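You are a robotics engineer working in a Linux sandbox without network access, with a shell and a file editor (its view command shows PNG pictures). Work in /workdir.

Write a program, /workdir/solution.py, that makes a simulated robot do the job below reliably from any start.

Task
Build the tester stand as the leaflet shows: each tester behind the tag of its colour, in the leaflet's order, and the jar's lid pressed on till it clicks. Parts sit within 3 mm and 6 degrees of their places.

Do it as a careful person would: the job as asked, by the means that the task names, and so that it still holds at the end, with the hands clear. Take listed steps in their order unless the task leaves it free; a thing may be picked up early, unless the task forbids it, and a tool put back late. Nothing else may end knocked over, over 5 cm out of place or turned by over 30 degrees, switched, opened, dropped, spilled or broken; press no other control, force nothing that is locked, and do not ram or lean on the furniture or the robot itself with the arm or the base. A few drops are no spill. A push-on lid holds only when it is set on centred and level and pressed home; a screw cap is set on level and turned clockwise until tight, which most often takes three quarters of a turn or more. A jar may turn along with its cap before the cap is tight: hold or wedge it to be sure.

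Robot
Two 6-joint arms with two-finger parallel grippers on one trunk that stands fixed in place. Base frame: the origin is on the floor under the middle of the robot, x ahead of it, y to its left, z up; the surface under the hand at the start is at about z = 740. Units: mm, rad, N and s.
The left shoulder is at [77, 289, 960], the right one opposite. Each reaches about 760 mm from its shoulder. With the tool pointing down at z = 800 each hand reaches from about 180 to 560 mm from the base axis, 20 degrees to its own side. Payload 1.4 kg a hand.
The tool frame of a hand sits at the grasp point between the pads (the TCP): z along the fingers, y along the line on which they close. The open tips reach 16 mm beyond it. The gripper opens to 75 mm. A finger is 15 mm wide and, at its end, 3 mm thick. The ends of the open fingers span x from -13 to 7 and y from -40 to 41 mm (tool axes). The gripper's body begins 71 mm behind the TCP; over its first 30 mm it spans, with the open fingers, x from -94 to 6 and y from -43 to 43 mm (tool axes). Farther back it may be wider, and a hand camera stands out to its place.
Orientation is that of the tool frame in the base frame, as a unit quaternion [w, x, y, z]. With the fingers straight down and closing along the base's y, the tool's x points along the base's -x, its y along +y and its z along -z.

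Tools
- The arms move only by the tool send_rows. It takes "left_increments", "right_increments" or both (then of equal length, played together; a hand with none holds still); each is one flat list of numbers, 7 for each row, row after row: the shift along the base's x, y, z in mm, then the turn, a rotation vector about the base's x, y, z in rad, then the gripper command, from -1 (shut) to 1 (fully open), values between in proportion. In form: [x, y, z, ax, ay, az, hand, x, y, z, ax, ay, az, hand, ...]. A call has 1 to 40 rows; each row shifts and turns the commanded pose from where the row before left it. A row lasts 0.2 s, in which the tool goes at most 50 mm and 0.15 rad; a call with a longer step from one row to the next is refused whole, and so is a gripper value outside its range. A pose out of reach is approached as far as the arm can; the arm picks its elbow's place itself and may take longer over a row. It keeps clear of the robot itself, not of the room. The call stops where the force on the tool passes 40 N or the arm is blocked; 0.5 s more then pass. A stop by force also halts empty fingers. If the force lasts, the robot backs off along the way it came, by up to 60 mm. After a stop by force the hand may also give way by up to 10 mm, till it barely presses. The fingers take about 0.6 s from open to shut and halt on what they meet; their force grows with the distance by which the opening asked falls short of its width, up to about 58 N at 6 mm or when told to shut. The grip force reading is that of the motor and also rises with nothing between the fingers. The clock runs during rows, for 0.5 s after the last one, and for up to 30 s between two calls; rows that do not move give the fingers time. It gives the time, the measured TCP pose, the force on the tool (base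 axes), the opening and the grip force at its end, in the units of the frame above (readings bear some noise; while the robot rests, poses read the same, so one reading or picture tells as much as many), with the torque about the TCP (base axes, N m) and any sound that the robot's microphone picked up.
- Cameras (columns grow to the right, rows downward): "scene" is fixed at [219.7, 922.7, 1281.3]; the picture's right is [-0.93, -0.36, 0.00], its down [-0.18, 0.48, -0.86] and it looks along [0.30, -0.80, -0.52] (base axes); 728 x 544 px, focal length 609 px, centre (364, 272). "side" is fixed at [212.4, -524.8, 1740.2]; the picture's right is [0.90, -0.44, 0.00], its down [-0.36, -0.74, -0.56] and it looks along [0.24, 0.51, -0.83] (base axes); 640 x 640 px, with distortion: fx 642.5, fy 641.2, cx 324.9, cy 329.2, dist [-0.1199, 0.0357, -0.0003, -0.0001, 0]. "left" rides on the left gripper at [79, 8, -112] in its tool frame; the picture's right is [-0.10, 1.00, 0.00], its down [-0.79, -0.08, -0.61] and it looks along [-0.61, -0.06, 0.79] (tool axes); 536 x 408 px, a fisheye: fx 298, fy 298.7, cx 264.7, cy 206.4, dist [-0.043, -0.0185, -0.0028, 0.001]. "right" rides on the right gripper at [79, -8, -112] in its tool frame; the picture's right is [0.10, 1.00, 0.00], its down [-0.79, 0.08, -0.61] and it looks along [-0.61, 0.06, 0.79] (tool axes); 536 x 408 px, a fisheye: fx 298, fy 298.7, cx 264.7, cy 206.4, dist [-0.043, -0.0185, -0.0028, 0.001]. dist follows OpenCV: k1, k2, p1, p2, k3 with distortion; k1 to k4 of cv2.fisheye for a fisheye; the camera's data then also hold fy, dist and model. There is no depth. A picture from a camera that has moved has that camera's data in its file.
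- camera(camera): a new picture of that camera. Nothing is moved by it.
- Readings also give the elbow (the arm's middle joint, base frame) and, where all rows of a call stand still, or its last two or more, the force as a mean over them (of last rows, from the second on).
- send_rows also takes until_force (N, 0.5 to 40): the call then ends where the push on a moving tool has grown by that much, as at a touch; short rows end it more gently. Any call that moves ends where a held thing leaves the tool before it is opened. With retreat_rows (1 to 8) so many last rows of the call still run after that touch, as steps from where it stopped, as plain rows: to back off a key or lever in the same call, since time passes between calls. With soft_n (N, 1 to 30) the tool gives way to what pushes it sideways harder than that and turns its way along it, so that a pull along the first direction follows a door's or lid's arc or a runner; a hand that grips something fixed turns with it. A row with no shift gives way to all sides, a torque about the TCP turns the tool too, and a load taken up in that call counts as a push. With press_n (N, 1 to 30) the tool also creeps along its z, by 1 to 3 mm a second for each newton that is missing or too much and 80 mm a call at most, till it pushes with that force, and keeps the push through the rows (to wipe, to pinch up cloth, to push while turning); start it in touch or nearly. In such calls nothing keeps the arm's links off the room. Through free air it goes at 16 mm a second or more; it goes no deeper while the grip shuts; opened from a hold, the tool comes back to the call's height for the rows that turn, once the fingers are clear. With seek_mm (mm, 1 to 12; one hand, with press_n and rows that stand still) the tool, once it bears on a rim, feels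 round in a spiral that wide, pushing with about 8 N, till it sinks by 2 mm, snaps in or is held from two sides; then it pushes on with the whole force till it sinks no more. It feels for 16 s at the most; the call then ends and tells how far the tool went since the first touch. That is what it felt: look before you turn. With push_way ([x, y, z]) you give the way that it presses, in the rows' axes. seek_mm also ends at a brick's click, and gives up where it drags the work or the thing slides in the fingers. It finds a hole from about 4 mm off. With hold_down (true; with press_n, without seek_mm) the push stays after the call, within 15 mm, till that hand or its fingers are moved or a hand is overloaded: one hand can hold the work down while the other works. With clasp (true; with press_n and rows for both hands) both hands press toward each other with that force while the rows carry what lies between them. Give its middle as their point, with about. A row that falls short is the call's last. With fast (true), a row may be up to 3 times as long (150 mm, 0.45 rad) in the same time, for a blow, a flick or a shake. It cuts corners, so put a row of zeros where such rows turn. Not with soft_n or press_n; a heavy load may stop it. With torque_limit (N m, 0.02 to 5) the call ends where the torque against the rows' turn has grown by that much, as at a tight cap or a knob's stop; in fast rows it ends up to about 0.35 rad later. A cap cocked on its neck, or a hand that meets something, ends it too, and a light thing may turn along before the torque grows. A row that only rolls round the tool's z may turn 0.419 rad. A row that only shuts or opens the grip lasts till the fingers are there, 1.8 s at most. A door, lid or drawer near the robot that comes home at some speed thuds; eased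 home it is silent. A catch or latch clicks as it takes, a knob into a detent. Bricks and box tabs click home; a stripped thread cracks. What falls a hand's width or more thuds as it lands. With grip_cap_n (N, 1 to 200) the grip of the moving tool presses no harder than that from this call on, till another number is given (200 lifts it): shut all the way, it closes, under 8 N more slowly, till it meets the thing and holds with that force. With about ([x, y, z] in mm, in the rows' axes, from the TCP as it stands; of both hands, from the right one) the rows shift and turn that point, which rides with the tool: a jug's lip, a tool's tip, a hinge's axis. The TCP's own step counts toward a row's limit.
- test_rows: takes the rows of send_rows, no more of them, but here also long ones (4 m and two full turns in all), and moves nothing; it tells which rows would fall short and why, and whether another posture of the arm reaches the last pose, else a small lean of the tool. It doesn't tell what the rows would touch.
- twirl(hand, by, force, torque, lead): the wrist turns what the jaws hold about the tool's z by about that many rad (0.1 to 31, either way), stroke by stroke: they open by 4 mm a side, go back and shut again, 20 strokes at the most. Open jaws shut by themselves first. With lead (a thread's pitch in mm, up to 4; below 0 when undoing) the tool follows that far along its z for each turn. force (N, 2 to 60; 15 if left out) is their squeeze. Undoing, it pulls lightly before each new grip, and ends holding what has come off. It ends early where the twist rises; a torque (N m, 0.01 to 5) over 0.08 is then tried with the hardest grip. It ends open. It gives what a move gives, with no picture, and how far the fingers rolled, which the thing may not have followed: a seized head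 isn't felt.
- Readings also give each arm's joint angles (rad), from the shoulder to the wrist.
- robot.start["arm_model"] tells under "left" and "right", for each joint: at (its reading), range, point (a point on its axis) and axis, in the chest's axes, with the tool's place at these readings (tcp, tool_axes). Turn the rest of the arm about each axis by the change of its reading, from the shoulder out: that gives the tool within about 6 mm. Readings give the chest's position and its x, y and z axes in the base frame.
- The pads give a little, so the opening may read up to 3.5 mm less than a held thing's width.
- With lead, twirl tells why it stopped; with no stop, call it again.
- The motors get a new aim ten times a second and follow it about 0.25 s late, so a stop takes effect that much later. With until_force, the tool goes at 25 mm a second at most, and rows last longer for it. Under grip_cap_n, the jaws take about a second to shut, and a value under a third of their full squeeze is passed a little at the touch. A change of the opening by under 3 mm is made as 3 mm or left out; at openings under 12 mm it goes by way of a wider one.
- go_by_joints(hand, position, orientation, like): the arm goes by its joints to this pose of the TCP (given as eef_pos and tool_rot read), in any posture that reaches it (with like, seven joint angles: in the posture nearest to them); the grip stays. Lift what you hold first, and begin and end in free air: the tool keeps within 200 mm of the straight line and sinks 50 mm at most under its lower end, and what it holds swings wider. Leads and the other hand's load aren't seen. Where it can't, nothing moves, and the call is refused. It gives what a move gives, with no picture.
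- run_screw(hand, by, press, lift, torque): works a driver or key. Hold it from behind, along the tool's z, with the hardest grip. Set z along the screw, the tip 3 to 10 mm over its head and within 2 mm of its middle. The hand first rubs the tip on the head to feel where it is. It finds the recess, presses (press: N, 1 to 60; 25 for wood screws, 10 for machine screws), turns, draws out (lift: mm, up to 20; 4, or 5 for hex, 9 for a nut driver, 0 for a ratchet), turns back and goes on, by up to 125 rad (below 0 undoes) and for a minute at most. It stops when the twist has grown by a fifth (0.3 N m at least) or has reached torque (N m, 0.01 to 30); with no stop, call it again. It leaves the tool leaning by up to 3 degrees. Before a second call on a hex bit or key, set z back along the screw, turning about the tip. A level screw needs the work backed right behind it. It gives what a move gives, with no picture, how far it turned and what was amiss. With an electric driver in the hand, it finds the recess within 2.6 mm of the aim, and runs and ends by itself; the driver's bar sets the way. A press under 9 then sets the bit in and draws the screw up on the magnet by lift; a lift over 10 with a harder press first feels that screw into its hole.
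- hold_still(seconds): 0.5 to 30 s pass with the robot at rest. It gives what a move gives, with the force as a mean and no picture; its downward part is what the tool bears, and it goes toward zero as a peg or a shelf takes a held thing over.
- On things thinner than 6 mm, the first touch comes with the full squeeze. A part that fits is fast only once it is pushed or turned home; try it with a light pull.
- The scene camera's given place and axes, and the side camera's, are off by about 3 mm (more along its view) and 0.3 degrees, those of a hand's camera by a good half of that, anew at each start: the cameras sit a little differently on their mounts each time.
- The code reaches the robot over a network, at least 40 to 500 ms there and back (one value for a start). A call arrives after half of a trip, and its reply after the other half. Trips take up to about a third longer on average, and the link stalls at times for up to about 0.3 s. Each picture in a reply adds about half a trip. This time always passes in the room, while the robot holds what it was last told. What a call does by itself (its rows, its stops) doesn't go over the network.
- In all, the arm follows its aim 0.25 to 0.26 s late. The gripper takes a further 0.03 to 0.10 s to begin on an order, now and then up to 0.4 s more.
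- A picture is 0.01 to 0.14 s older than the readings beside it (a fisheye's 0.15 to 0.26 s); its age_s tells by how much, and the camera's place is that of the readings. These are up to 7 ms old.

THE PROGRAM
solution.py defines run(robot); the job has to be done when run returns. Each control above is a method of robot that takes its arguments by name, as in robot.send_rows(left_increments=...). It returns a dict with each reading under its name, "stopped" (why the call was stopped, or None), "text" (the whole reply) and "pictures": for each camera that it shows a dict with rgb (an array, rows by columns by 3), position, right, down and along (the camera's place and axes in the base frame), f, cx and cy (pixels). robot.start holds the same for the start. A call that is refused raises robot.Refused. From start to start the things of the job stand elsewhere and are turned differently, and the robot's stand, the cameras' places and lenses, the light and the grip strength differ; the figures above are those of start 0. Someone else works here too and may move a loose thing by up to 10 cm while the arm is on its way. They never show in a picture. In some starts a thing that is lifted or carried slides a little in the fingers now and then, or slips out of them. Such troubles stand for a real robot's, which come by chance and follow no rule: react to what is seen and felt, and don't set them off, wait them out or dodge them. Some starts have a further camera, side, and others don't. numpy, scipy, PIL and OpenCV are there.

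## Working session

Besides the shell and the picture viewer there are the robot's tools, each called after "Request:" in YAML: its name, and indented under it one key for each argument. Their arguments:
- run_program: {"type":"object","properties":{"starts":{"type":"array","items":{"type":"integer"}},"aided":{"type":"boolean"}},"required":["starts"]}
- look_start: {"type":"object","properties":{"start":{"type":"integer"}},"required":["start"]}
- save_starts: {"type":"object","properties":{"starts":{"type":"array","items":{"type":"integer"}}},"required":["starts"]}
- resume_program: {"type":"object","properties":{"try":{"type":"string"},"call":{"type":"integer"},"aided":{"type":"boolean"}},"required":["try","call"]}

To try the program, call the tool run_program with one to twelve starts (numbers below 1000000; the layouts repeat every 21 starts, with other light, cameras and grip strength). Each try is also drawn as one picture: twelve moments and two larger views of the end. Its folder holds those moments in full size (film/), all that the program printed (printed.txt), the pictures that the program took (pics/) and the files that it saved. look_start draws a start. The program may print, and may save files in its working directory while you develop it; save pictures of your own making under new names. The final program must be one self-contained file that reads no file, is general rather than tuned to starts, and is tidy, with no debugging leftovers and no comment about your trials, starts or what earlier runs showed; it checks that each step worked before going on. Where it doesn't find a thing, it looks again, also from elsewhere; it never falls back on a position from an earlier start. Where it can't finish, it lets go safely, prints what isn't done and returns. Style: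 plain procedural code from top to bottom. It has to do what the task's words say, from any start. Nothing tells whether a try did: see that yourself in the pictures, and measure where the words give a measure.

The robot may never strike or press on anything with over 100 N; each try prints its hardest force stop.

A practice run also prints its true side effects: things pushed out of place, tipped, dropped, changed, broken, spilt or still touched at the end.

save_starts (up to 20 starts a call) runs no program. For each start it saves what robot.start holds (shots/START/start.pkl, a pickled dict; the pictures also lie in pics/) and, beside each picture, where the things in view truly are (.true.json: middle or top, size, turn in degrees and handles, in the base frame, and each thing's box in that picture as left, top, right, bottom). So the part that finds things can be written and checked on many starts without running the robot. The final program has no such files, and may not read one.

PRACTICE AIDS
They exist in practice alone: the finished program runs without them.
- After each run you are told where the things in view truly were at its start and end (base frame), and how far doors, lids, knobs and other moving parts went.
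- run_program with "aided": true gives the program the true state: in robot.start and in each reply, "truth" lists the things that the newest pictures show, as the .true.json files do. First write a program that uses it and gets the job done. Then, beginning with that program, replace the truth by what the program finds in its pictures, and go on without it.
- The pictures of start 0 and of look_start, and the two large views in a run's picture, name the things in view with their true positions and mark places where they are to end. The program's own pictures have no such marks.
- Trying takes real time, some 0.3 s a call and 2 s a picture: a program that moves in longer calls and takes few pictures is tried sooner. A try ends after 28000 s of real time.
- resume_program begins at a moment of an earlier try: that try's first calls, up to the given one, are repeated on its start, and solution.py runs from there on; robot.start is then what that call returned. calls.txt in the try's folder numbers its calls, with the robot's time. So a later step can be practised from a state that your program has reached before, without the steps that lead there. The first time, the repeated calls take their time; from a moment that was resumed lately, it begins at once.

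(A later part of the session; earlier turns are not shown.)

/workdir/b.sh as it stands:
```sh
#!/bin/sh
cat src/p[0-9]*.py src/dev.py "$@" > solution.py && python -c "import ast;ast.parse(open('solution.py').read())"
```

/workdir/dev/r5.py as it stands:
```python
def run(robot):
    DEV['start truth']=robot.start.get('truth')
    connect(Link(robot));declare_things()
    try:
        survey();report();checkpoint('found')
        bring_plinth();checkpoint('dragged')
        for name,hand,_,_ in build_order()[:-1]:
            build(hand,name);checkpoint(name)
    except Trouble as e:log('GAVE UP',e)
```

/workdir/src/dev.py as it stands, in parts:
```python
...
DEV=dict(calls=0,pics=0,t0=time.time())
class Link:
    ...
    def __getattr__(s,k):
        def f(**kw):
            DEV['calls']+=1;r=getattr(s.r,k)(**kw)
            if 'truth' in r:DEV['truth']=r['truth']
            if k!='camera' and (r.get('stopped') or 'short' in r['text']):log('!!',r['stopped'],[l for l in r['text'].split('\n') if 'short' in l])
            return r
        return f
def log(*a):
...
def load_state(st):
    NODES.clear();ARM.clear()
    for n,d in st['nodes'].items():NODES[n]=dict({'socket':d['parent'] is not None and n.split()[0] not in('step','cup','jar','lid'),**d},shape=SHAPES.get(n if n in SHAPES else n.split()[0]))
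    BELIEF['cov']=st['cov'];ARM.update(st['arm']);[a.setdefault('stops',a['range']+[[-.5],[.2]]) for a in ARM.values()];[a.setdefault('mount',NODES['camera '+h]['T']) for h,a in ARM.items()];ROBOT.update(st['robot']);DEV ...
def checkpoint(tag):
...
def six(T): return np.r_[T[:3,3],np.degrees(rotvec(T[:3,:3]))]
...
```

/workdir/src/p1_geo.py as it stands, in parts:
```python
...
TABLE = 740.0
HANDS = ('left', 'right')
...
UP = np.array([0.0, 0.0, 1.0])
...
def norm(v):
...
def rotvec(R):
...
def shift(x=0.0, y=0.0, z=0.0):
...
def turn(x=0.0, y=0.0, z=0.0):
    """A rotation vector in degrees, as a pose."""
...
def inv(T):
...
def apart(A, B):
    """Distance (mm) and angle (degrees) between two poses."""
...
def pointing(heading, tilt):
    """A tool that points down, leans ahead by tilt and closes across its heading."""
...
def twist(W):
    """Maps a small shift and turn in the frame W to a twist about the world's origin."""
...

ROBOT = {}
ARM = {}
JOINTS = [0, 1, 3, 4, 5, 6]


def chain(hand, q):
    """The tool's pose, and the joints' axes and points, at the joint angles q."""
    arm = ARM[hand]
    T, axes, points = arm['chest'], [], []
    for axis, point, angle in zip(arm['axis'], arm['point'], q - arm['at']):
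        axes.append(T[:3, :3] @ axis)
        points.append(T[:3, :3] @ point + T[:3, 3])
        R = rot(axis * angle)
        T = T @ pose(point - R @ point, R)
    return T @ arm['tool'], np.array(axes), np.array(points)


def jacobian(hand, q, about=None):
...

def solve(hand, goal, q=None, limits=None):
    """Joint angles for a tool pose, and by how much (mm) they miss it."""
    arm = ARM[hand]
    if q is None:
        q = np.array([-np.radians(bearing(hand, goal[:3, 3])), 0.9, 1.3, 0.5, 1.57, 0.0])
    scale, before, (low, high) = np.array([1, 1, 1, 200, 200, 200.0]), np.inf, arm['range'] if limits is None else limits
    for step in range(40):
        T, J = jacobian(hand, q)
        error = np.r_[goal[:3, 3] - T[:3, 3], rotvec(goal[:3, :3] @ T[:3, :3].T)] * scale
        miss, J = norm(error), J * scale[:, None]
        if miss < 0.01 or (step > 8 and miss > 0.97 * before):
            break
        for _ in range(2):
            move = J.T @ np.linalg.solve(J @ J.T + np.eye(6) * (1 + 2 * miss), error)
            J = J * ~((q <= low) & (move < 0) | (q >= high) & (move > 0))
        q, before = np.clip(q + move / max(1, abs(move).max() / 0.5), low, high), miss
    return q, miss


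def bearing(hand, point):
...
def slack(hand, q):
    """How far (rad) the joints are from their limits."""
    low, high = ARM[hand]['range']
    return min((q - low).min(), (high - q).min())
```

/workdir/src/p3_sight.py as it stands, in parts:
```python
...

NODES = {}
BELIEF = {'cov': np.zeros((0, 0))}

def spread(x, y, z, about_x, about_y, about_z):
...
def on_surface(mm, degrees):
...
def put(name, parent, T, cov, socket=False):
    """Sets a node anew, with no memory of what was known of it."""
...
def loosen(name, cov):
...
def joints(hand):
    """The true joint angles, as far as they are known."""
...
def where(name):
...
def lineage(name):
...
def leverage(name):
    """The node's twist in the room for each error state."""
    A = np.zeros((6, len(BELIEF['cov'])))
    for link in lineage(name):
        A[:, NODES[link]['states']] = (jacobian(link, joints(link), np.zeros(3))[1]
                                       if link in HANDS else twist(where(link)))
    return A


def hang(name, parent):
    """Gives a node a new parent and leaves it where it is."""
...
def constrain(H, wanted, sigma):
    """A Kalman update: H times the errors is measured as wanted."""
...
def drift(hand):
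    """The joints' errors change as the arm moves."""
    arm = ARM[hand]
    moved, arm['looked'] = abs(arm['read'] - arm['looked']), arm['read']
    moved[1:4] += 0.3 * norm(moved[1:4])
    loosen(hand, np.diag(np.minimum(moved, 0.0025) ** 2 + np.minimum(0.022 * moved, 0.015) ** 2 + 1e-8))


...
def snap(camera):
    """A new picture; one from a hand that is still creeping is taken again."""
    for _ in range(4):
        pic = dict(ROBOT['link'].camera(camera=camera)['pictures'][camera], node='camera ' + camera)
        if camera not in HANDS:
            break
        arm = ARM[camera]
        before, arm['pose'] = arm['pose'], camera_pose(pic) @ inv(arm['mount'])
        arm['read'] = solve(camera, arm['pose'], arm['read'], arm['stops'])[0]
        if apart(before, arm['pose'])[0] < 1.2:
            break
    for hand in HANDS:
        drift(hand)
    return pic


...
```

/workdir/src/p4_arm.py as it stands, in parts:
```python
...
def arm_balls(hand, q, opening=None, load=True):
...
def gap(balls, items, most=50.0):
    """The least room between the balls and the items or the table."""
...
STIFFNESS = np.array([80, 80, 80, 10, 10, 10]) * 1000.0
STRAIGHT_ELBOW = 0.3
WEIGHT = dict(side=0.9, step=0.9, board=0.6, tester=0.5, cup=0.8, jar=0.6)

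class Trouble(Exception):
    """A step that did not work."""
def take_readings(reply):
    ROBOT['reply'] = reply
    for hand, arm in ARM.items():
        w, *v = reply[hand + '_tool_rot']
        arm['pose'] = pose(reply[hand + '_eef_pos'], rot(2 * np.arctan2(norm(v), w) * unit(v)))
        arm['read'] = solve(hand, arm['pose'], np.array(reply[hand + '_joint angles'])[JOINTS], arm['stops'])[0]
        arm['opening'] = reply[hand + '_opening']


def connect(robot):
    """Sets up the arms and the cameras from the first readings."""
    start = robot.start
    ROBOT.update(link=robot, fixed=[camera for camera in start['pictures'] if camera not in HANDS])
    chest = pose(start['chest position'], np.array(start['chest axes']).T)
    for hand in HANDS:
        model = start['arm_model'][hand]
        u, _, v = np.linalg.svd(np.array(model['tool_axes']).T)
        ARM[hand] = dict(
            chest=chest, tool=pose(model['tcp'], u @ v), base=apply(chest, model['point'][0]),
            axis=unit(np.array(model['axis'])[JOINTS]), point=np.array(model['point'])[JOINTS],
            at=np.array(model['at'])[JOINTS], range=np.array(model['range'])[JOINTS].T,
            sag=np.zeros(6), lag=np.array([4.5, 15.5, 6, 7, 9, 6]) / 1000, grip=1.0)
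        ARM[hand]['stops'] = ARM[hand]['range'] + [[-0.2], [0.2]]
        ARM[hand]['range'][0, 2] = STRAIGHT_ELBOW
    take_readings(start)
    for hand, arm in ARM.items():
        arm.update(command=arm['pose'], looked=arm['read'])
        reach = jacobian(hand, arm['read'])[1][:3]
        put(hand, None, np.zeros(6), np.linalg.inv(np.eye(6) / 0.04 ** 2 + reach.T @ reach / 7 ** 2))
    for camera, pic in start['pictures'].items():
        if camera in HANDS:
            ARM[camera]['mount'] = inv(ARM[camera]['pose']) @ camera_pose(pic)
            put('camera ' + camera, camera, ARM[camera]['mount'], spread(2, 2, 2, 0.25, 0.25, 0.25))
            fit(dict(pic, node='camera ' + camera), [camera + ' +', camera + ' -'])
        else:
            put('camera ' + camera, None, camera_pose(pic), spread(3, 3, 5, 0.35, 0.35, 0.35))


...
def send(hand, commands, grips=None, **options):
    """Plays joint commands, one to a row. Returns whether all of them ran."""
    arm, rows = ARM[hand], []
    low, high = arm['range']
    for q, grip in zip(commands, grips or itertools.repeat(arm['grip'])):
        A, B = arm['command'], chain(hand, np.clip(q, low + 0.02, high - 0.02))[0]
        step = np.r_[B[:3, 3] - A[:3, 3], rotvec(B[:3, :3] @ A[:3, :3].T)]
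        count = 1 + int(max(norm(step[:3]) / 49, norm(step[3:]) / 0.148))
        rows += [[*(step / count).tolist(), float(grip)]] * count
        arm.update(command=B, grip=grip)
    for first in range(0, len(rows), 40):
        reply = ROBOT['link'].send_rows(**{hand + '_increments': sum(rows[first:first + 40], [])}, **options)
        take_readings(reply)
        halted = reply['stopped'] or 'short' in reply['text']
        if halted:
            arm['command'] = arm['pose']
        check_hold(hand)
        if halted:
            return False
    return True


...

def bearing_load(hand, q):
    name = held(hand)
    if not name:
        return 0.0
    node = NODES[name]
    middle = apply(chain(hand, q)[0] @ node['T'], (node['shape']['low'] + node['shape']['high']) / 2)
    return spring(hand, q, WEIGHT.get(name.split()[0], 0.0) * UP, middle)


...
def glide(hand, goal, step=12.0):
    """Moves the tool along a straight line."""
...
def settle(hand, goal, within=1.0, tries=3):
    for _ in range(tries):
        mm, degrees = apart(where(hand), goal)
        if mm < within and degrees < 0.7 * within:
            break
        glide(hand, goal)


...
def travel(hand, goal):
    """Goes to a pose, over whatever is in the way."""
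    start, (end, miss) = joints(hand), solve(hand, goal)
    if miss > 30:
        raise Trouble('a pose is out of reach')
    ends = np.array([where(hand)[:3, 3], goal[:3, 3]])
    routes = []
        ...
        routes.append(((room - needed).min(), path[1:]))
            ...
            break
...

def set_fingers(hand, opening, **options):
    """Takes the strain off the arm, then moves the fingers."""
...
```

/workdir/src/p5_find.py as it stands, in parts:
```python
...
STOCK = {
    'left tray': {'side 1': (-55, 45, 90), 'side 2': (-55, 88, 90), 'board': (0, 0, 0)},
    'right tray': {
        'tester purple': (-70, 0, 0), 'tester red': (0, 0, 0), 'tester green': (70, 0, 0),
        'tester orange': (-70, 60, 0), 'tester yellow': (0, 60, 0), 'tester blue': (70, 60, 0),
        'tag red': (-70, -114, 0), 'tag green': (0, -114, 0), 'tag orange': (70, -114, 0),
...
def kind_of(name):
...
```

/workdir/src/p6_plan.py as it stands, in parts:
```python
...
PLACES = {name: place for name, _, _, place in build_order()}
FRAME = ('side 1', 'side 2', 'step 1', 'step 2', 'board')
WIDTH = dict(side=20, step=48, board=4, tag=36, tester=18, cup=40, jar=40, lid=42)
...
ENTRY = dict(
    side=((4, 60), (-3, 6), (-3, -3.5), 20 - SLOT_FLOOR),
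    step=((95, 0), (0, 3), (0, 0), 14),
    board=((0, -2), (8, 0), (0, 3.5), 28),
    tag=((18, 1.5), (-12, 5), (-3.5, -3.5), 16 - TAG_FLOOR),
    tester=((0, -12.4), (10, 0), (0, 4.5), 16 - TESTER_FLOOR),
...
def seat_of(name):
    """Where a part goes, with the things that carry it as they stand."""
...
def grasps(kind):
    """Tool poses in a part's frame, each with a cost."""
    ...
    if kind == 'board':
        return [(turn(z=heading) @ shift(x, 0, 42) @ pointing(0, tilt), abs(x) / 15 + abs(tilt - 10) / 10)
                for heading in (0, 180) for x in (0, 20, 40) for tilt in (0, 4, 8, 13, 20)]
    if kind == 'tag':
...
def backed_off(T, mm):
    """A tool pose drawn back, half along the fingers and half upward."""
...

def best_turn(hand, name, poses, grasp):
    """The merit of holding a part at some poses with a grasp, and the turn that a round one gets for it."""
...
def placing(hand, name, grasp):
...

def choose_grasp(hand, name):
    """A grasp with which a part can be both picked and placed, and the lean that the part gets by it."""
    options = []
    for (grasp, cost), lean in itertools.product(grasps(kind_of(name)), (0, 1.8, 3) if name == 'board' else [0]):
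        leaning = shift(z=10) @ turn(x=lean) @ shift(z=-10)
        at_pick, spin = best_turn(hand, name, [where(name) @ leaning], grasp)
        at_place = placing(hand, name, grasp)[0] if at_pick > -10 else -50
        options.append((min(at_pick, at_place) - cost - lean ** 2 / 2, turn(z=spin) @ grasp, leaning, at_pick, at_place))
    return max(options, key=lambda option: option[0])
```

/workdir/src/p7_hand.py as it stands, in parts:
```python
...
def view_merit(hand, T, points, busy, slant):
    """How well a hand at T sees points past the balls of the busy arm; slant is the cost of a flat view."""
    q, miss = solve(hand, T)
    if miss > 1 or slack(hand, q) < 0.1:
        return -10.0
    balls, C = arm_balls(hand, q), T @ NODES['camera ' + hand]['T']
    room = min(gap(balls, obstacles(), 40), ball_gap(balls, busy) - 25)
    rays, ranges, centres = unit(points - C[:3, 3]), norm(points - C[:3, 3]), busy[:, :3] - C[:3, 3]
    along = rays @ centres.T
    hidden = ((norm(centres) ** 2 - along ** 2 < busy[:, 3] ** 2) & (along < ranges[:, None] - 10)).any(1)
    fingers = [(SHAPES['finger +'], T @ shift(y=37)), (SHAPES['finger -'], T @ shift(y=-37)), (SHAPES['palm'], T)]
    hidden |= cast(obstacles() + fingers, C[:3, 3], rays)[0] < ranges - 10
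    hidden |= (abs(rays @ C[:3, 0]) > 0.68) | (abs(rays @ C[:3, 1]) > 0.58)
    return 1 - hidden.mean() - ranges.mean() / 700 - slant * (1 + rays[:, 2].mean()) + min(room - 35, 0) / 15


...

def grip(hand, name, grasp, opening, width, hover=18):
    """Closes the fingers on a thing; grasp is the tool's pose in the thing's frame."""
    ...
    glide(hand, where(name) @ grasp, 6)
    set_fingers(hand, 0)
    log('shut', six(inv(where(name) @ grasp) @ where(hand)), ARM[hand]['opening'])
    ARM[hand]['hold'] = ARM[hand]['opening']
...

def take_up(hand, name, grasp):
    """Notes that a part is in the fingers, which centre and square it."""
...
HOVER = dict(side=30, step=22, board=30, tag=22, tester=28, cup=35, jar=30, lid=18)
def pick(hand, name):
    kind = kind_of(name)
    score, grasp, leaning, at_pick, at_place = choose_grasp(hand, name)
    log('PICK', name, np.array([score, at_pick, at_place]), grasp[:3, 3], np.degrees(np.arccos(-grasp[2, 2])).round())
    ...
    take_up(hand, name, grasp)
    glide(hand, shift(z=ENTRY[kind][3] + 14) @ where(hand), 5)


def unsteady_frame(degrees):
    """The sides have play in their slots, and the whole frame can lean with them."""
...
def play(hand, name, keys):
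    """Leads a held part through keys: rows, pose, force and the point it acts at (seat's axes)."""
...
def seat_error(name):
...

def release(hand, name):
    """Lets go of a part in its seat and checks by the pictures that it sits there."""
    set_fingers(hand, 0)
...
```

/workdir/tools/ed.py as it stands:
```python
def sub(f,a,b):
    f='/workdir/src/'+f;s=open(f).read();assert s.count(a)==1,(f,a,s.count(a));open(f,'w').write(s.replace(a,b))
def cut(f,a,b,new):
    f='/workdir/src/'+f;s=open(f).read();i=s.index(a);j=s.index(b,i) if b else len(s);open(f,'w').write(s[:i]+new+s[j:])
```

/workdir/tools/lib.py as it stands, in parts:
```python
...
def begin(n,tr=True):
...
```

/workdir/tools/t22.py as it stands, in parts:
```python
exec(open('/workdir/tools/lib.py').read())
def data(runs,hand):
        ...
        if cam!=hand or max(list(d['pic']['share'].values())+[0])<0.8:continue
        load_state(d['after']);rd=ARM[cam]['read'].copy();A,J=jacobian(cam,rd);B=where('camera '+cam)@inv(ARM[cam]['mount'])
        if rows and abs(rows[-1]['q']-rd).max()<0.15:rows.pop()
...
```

```bash
cd /workdir && cp -r src bak/src_b && python - <<'E'
exec(open('/workdir/tools/ed.py').read())
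sub('p1_geo.py',"ROBOT = {}\nARM = {}\n","ROBOT = {}\nARM = {}\nNODES = {}\n")
sub('p3_sight.py',"NODES = {}\nBELIEF","BELIEF")
sub('p1_geo.py',"T, axes, points = arm['chest'], [], []","T, axes, points = NODES['mount ' + hand]['T'], [], []")
cut('p1_geo.py','def solve(','def bearing','''def offset(hand):
    """Turns a pose as it is read into one of the arm where it truly stands."""
    return NODES['mount ' + hand]['T'] @ inv(ARM[hand]['chest'])


def joint_limits(hand):
    """The usable range. The elbow stays bent, as the hand strays where the arm is nearly straight."""
    error, (x, y, _) = NODES[hand]['T'], offset(hand)[:3, 3]
    low, high = ARM[hand]['range'] + [np.maximum(error, 0), np.minimum(error, 0)]
    low[2] = STRAIGHT_ELBOW + 2 * np.arccos(1 - (6 + max(0, x + 0.3 * abs(y))) / ARM_LENGTH)
    return low, high


def solve(hand, goal, q=None, limits=None):
    """Joint angles for a tool pose, and by how much (mm) they miss it. Out of reach, the tool leans."""
    if q is None:
        q = np.array([-np.radians(bearing(hand, goal[:3, 3])), 0.9, 1.3, 0.5, 1.57, 0.0])
    scale, before = np.array([1, 1, 1, 60, 60, 60.0]), np.inf
    low, high = joint_limits(hand) if limits is None else limits
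    for step in range(40):
        T, J = jacobian(hand, q)
        error = np.r_[goal[:3, 3] - T[:3, 3], rotvec(goal[:3, :3] @ T[:3, :3].T)] * scale
        miss, J = norm(error), J * scale[:, None]
        if miss < 0.005 or (step > 8 and miss > 0.97 * before):
            break
        for _ in range(2):
            move = J.T @ np.linalg.solve(J @ J.T + np.eye(6) * (0.3 + 2 * miss), error)
            J = J * ~((q <= low) & (move < 0) | (q >= high) & (move > 0))
        q, before = np.clip(q + move / max(1, abs(move).max() / 0.5), low, high), miss
    return q, norm(error[:3]) + 3.5 * norm(error[3:])


def nearest(hand, goal):
    """The pose that the hand takes when it is sent to a goal."""
    return chain(hand, solve(hand, goal)[0])[0]


''')
sub('p1_geo.py',"    low, high = ARM[hand]['range']\n    return min((q","    low, high = joint_limits(hand)\n    return min((q")
sub('p1_geo.py',"JOINTS = [0, 1, 3, 4, 5, 6]\n","JOINTS = [0, 1, 3, 4, 5, 6]\nSTRAIGHT_ELBOW, ARM_LENGTH = 0.24, 516.0\n")
sub('p4_arm.py',"STRAIGHT_ELBOW = 0.3\n","")
sub('p3_sight.py',"""    for link in lineage(name):
        A[:, NODES[link]['states']] = (jacobian(link, joints(link), np.zeros(3))[1]
                                       if link in HANDS else twist(where(link)))
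""","""    for link in lineage(name):
        if link in HANDS:
            A[:, NODES[link]['states']] = jacobian(link, joints(link), np.zeros(3))[1]
            link = 'mount ' + link
        A[:, NODES[link]['states']] = twist(where(link))
""")
sub('p3_sight.py',"""    moved[1:4] += 0.3 * norm(moved[1:4])
    loosen(hand, np.diag(np.minimum(moved, 0.0025) ** 2 + np.minimum(0.022 * moved, 0.015) ** 2 + 1e-8))""",
"""    moved[1:4] += 0.3 * norm(moved[1:4])
    change = np.minimum(0.022 * moved, (0.007, 0.009, 0.015, 0.012, 0.01, 0.01))
    loosen(hand, np.diag(np.minimum(moved, 0.0025) ** 2 + change ** 2 + 1e-8))""")
sub('p3_sight.py',"arm['read'] = solve(camera, arm['pose'], arm['read'], arm['stops'])[0]","arm['read'] = solve(camera, offset(camera) @ arm['pose'], arm['read'], arm['stops'])[0]")
sub('p4_arm.py',"""        arm['read'] = solve(hand, arm['pose'], np.array(reply[hand + '_joint angles'])[JOINTS], arm['stops'])[0]""",
"""        angles = np.array(reply[hand + '_joint angles'])[JOINTS]
        arm['read'] = solve(hand, offset(hand) @ arm['pose'], angles, arm['stops'])[0]""")
sub('p4_arm.py',"""        ARM[hand]['range'][0, 2] = STRAIGHT_ELBOW
""","""        put('mount ' + hand, None, chest, spread(12, 12, 12, 0.01, 0.01, 0.01))
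        put(hand, None, np.zeros(6), np.diag(np.radians([1.2, 0.7, 0.7, 3, 3, 3]) ** 2))
""")
sub('p4_arm.py',"""        reach = jacobian(hand, arm['read'])[1][:3]
        put(hand, None, np.zeros(6), np.linalg.inv(np.eye(6) / 0.04 ** 2 + reach.T @ reach / 7 ** 2))
""","""        constrain((twist(shift(*-arm['pose'][:3, 3])) @ leverage(hand))[:3], np.zeros(3), [6, 6, 6])
""")
sub('p4_arm.py',"""    low, high = arm['range']
    for q, grip in zip(commands, grips or itertools.repeat(arm['grip'])):
        A, B = arm['command'], chain(hand, np.clip(q, low + 0.02, high - 0.02))[0]
""","""    low, high = arm['range'] + [[0.02, 0.02, 0.4, 0.02, 0.02, 0.02], [-0.02] * 6]
    for q, grip in zip(commands, grips or itertools.repeat(arm['grip'])):
        A, B = arm['command'], inv(offset(hand)) @ chain(hand, np.clip(q, low, high))[0]
""")
sub('p4_arm.py',"""    for _ in range(tries):
        mm, degrees = apart(where(hand), goal)""","""    for _ in range(tries):
        mm, degrees = apart(where(hand), nearest(hand, goal))""")
sub('p4_arm.py',"    if miss > 30:\n","    if miss > 45:\n")
cut('p6_plan.py',"    q, miss = solve(hand, T)\n    if miss > 0.5:","def best_turn",'''    q, miss = solve(hand, T)
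    if miss > 22:
        return -30 - miss
    (back, back_miss), (lifted, lift_miss) = solve(hand, backed_off(T, 30), q), solve(hand, shift(z=25) @ T, q)
    free = min(slack(hand, posture) for posture in (q, back, lifted))
    balls = np.vstack([arm_balls(hand, posture, opening, False) for posture in (q, back)])
    tips = (balls[:, :3] - T[:3, 3]) @ T[:3, 2] > -5
    room = min(gap(balls[~tips], items, 14) - 3, 3 * gap(balls[tips], items, 4))
    strain = 0.7 * miss + 0.1 * (back_miss + lift_miss) + 8 * max(0, 0.9 - back[2], 0.9 - q[2]) + off / 100
    return min(room, 60 * free, 10) + 2 * min(room, 0) - strain


''')
cut('p6_plan.py','def choose_grasp',None,'''def choose_grasp(hand, name):
    """A grasp with which a part can be both picked and placed."""
    options = []
    for grasp, cost in grasps(kind_of(name)):
        at_pick, spin = best_turn(hand, name, [where(name)], grasp)
        at_place = placing(hand, name, grasp)[0] if at_pick > -30 else -50
        options.append((min(at_pick, at_place) + 0.2 * max(at_pick, at_place) - cost, turn(z=spin) @ grasp, at_pick, at_place))
    return max(options, key=lambda option: option[0])
''')
sub('p6_plan.py',"shift(x, 0, 42) @ pointing(0, tilt), abs(x) / 15 + abs(tilt - 10) / 10)\n                for heading in (0, 180) for x in (0, 20, 40) for","shift(x, 0, 48) @ pointing(0, tilt), abs(x) / 15 + abs(tilt - 10) / 10)\n                for heading in (0, 180) for x in (0, 20, 40, 60) for")
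sub('p7_hand.py',"def grip(hand, name, grasp, opening, width, hover=18):","def grip(hand, name, grasp, opening, width, hover=18, squeeze=200):")
sub('p7_hand.py',"    set_fingers(hand, 0)\n    log('shut'","    set_fingers(hand, 0, grip_cap_n=squeeze)\n    log('shut'")
cut('p7_hand.py',"    score, grasp, leaning","def unsteady_frame",'''    score, grasp, at_pick, at_place = choose_grasp(hand, name)
    log('PICK', name, np.array([score, at_pick, at_place]), grasp[:3, 3], np.degrees(np.arccos(-grasp[2, 2])).round())
    askew = solve(hand, shift(z=10) @ where(name) @ grasp)[1] > 5
    grip(hand, name, grasp, WIDTH[kind] + 9, WIDTH[kind], HOVER[kind], 10 if askew else 200)
    hang(name, hand)
    glide(hand, shift(z=ENTRY[kind][3] + 14) @ where(name) @ inv(NODES[name]['T']), 5)
    if askew:
        set_fingers(hand, 0, grip_cap_n=200)
    squared(name, grasp)


''')
cut('p7_hand.py','def take_up','    H, E =','''def squared(name, grasp):
    """Notes that the fingers have centred and squared a part."""
    A = twist(grasp)
    loosen(name, A @ spread(0.5, 1, 0.5, 3, 1, 2) @ A.T)
''')
sub('p7_hand.py',"@ where(name) @ inv(NODES[name]['T']), 5)","@ where(hand), 5)")
sub('dev.py',"    BELIEF['cov']=st['cov'];","    BELIEF['cov']=st['cov'];[put('mount '+h,None,st['arm'][h]['chest'],spread(.1,.1,.1,.01,.01,.01)) for h in HANDS if 'mount '+h not in NODES];")
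sub('dev.py',"[a.setdefault('stops',a['range']+[[-.5],[.2]]) for a in ARM.values()];[a.setdefault('mount',NODES['camera '+h]['T']) for h,a in ARM.items()];","")
E
sed -i "s/\['mount'\]/['bracket']/g" src/*.py tools/t22.py; sed -i "s/ROBOT.update(st\['robot'\])/[a.setdefault('bracket',a.get('mount')) for a in ARM.values()];ROBOT.update(st['robot'])/" src/dev.py
cat > tools/t25.py <<'E'
exec(open('/workdir/tools/lib.py').read())
for n in (0,2,10,13,18,5):
  for t in (-12,0,12):
    begin(n);NODES['mount left']['T']=shift(x=t)@NODES['mount left']['T'];y=np.clip(np.mean([where(k)[1,3] for k in STOCK])-10,30,145)
    put('plinth',None,shift(412-y/9,y,TABLE)@turn(z=-45),on_surface(1,1))
    for k in FRAME[:4]:put(k,'plinth',PLACES[k],on_surface(1,1))
    t0=time.time();s,g,a,b=choose_grasp('left','board');print(n,t,np.array([s,a,b]),g[:3,3],np.degrees(np.arccos(-g[2,2])).round(),'lean',[apart(nearest('left',T),T) for T in [shift(z=z)@where('board')@g for z in (0,10,55)]+[seat_of('board')@g]].__repr__().count('x') or np.array([apart(nearest('left',T),T)[1] for T in [shift(z=z)@where('board')@g for z in (0,10,55)]+[seat_of('board')@g]]),'%.1fs'%(time.time()-t0))
E
python tools/t25.py
```

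```text
0 -12 [-14.74 -15.06   2.64] [ 0.  0. 48.] 8.0 lean [2.94 3.31 5.51 0.  ] 0.5s
0 0 [-4.57 -5.89  7.62] [ 0.  0. 48.] 8.0 lean [0.33 0.71 2.94 0.  ] 0.5s
0 12 [-2.59 -4.35  9.81] [ 0.  0. 48.] 8.0 lean [0.4  0.78 3.07 0.  ] 0.5s
2 -12 [-21.39 -18.48  -2.87] [20.  0. 48.] 0.0 lean [3.9  4.25 6.34 0.  ] 0.3s
2 0 [-11.89  -7.44  -3.92] [40.  0. 48.] 0.0 lean [0.78 1.13 3.26 0.  ] 0.4s
2 12 [-10.04  -8.23   2.59] [20.  0. 48.] 0.0 lean [1.5  1.86 4.03 0.  ] 0.4s
10 -12 [-16.41 -14.76  -3.24] [ 0.  0. 48.] 0.0 lean [2.85 3.2  5.31 0.  ] 0.5s
10 0 [-6.88 -5.57 -1.51] [ 0.  0. 48.] 0.0 lean [0.25 0.6  2.74 0.  ] 0.6s
10 12 [-4.71 -4.03  1.6 ] [ 0.  0. 48.] 0.0 lean [0.31 0.67 2.86 0.  ] 0.5s
13 -12 [-19.53 -21.07   9.2 ] [ 0.  0. 48.] 13.0 lean [4.63 5.   7.2  0.  ] 0.5s
13 0 [-9.69 -9.94  2.23] [ 0.  0. 48.] 8.0 lean [1.48 1.85 4.07 0.  ] 0.6s
13 12 [-8.14 -8.32  1.92] [ 0.  0. 48.] 8.0 lean [1.52 1.91 4.18 0.  ] 0.6s
18 -12 [-26.32 -23.32  -3.34] [20.  0. 48.] 0.0 lean [5.27 5.61 7.68 0.  ] 0.2s
18 0 [-16.89 -14.25  -1.56] [20.  0. 48.] 0.0 lean [2.69 3.04 5.15 0.  ] 0.4s
18 12 [-14.33  -9.88  -3.94] [40.  0. 48.] 0.0 lean [1.96 2.32 4.49 0.  ] 0.4s
5 -12 [1.69 0.25 8.21] [ 0.  0. 48.] 8.0 lean [0.   0.   0.76 0.  ] 0.5s
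5 0 [9.99 8.24 9.78] [ 0.  0. 48.] 8.0 lean [0. 0. 0. 0.] 0.4s
5 12 [10.79  9.03  9.78] [ 0.  0. 48.] 8.0 lean [0. 0. 0. 0.] 0.3s
```

```bash
cd /workdir && python - <<'E'
exec(open('/workdir/tools/ed.py').read())
sub('p7_hand.py','def release(hand, name):','''def press_lid(hand):
    """Presses the lid on, harder each time, until it clicks."""
    for force in (14, 24, 33):
        here = where('lid') @ turn(z=-ROBOT['spin'])
        level = seat_of('lid') @ shift(z=seat_error('lid')[2, 3])
        play(hand, 'lid', [(6, level, -force * UP, (0, 0, 0)), (4, level, -force * UP, (0, 0, 0))])
        heard = ROBOT['reply']['text']
        log('press', force, six(seat_error('lid')), ROBOT['reply'][hand + '_contact_force'])
        if 'click' in heard:
            return
    raise Trouble('the lid does not click')


def release(hand, name):''')
sub('p9_job.py',"            release(hand, name)\n","            if name == 'lid':\n                checkpoint('lid on')\n                press_lid(hand)\n            release(hand, name)\n")
sub('dev.py',"            return r\n        return f","""            if k!='camera' and set(r)-DEV.setdefault('keys',set(r)):log('KEYS',{x:r[x] for x in set(r)-DEV['keys']})
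            if k!='camera' and any(w in r['text'] for w in('sound','click','thud','heard')):log('SOUND',[l for l in r['text'].split('\\n') if any(w in l for w in('sound','click','thud','heard'))])
            return r
        return f""")
E
sed -i 's/build_order()\[:-1\]/build_order()/' dev/r5.py && ./b.sh dev/r5.py
```

```text
(no output)
```

Request:
run_program:
  starts: [10,5]
  aided: true

```text
start 10: the program ran to its end; ended at 1220 s after 707 calls; force stops 0; side effects: none; picture: runs/020_start10/film.png
truly, at the start (base frame, mm): pink stone plinth middle [485.0, 118.0, 750.0], turned -2.0 degrees; stepped side middle [621.0, 481.0, 825.0], turned 2.0 degrees; stepped side middle [664.0, 483.0, 825.0], turned 2.0 degrees; wooden step middle [441.0, 419.0, 754.0], turned -88.0 degrees; wooden step middle [516.0, 422.0, 754.0], turned -88.0 degrees; name board middle [578.0, 425.0, 778.0], turned -88.0 degrees; red scent tag middle [469.0, -136.0, 763.0], turned -91.0 degrees; red tester middle [582.0, -208.0, 784.0], turned -91.0 degrees; orange scent tag middle [467.0, -276.0, 763.0], turned -91.0 degrees; orange tester middle [643.0, -139.0, 784.0], turned -91.0 degrees; yellow scent tag middle [429.0, -135.0, 763.0], turned -91.0 degrees; yellow tester middle [642.0, -209.0, 784.0], turned -91.0 degrees; green scent tag middle [468.0, -206.0, 763.0], turned -91.0 degrees; green tester middle [581.0, -278.0, 784.0], turned -91.0 degrees; blue scent tag middle [427.0, -275.0, 763.0], turned -91.0 degrees; blue tester middle [641.0, -279.0, 784.0], turned -91.0 degrees
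truly, at the end (base frame, mm): pink stone plinth middle [391.0, 105.0, 750.0], turned -37.0 degrees; stepped side middle [484.0, 71.0, 825.0], turned -37.0 degrees; stepped side middle [332.0, 184.0, 825.0], turned -37.0 degrees; wooden step middle [417.0, 139.0, 832.0], turned -37.0 degrees; wooden step middle [388.0, 99.0, 798.0], turned -37.0 degrees; name board middle [438.0, 167.0, 905.0], turned -37.0 degrees; red scent tag middle [361.0, 161.0, 846.0], turned -37.0 degrees; red tester middle [375.0, 180.0, 864.0], turned -44.0 degrees; orange scent tag middle [407.0, 127.0, 846.0], turned -37.0 degrees; orange tester middle [422.0, 145.0, 864.0], turned -55.0 degrees; yellow scent tag middle [454.0, 92.0, 846.0], turned -37.0 degrees; yellow tester middle [468.0, 111.0, 864.0], turned -51.0 degrees; green scent tag middle [332.0, 121.0, 812.0], turned -36.0 degrees; green tester middle [581.0, -279.0, 784.0], turned -91.0 degrees; blue scent tag middle [378.0, 86.0, 812.0], turned -36.0 degrees; blue tester middle [641.0, -279.0, 784.0], turned -91.0 degrees

start 5: the program ran to its end; ended at 541 s after 254 calls; force stops 0; side effects: none; picture: runs/020_start5/film.png
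truly, at the start (base frame, mm): pink stone plinth middle [499.0, 75.0, 750.0], turned -137.0 degrees; stepped side middle [596.0, 457.0, 825.0], turned 5.0 degrees; stepped side middle [638.0, 460.0, 825.0], turned 5.0 degrees; wooden step middle [418.0, 387.0, 754.0], turned -85.0 degrees; wooden step middle [493.0, 393.0, 754.0], turned -85.0 degrees; name board middle [555.0, 398.0, 778.0], turned -85.0 degrees; red scent tag middle [465.0, -155.0, 763.0], turned -90.0 degrees; red tester middle [579.0, -225.0, 784.0], turned -90.0 degrees; orange scent tag middle [465.0, -295.0, 763.0], turned -90.0 degrees; orange tester middle [639.0, -155.0, 784.0], turned -90.0 degrees; yellow scent tag middle [425.0, -155.0, 763.0], turned -90.0 degrees; yellow tester middle [639.0, -225.0, 784.0], turned -90.0 degrees; green scent tag middle [465.0, -225.0, 763.0], turned -90.0 degrees; green tester middle [579.0, -295.0, 784.0], turned -90.0 degrees; blue scent tag middle [425.0, -295.0, 763.0], turned -90.0 degrees; blue tester middle [639.0, -295.0, 784.0], turned -90.0 degrees
truly, at the end (base frame, mm): pink stone plinth middle [403.0, 80.0, 750.0], turned -43.0 degrees; stepped side middle [492.0, 36.0, 831.0], turned -43.0 degrees; stepped side middle [352.0, 165.0, 831.0], turned -43.0 degrees; wooden step middle [432.0, 112.0, 836.0], turned -42.0 degrees; wooden step middle [396.0, 73.0, 808.0], turned -42.0 degrees; name board middle [462.0, 144.0, 905.0], turned -43.0 degrees; red scent tag middle [465.0, -155.0, 763.0], turned -90.0 degrees; red tester middle [579.0, -225.0, 784.0], turned -90.0 degrees; orange scent tag middle [465.0, -295.0, 763.0], turned -90.0 degrees; orange tester middle [639.0, -155.0, 784.0], turned -90.0 degrees; yellow scent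 tag middle [425.0, -155.0, 763.0], turned -90.0 degrees; yellow tester middle [639.0, -225.0, 784.0], turned -90.0 degrees; green scent tag middle [465.0, -225.0, 763.0], turned -90.0 degrees; green tester middle [579.0, -295.0, 784.0], turned -90.0 degrees; blue scent tag middle [425.0, -295.0, 763.0], turned -90.0 degrees; blue tester middle [639.0, -295.0, 784.0], turned -90.0 degrees
```

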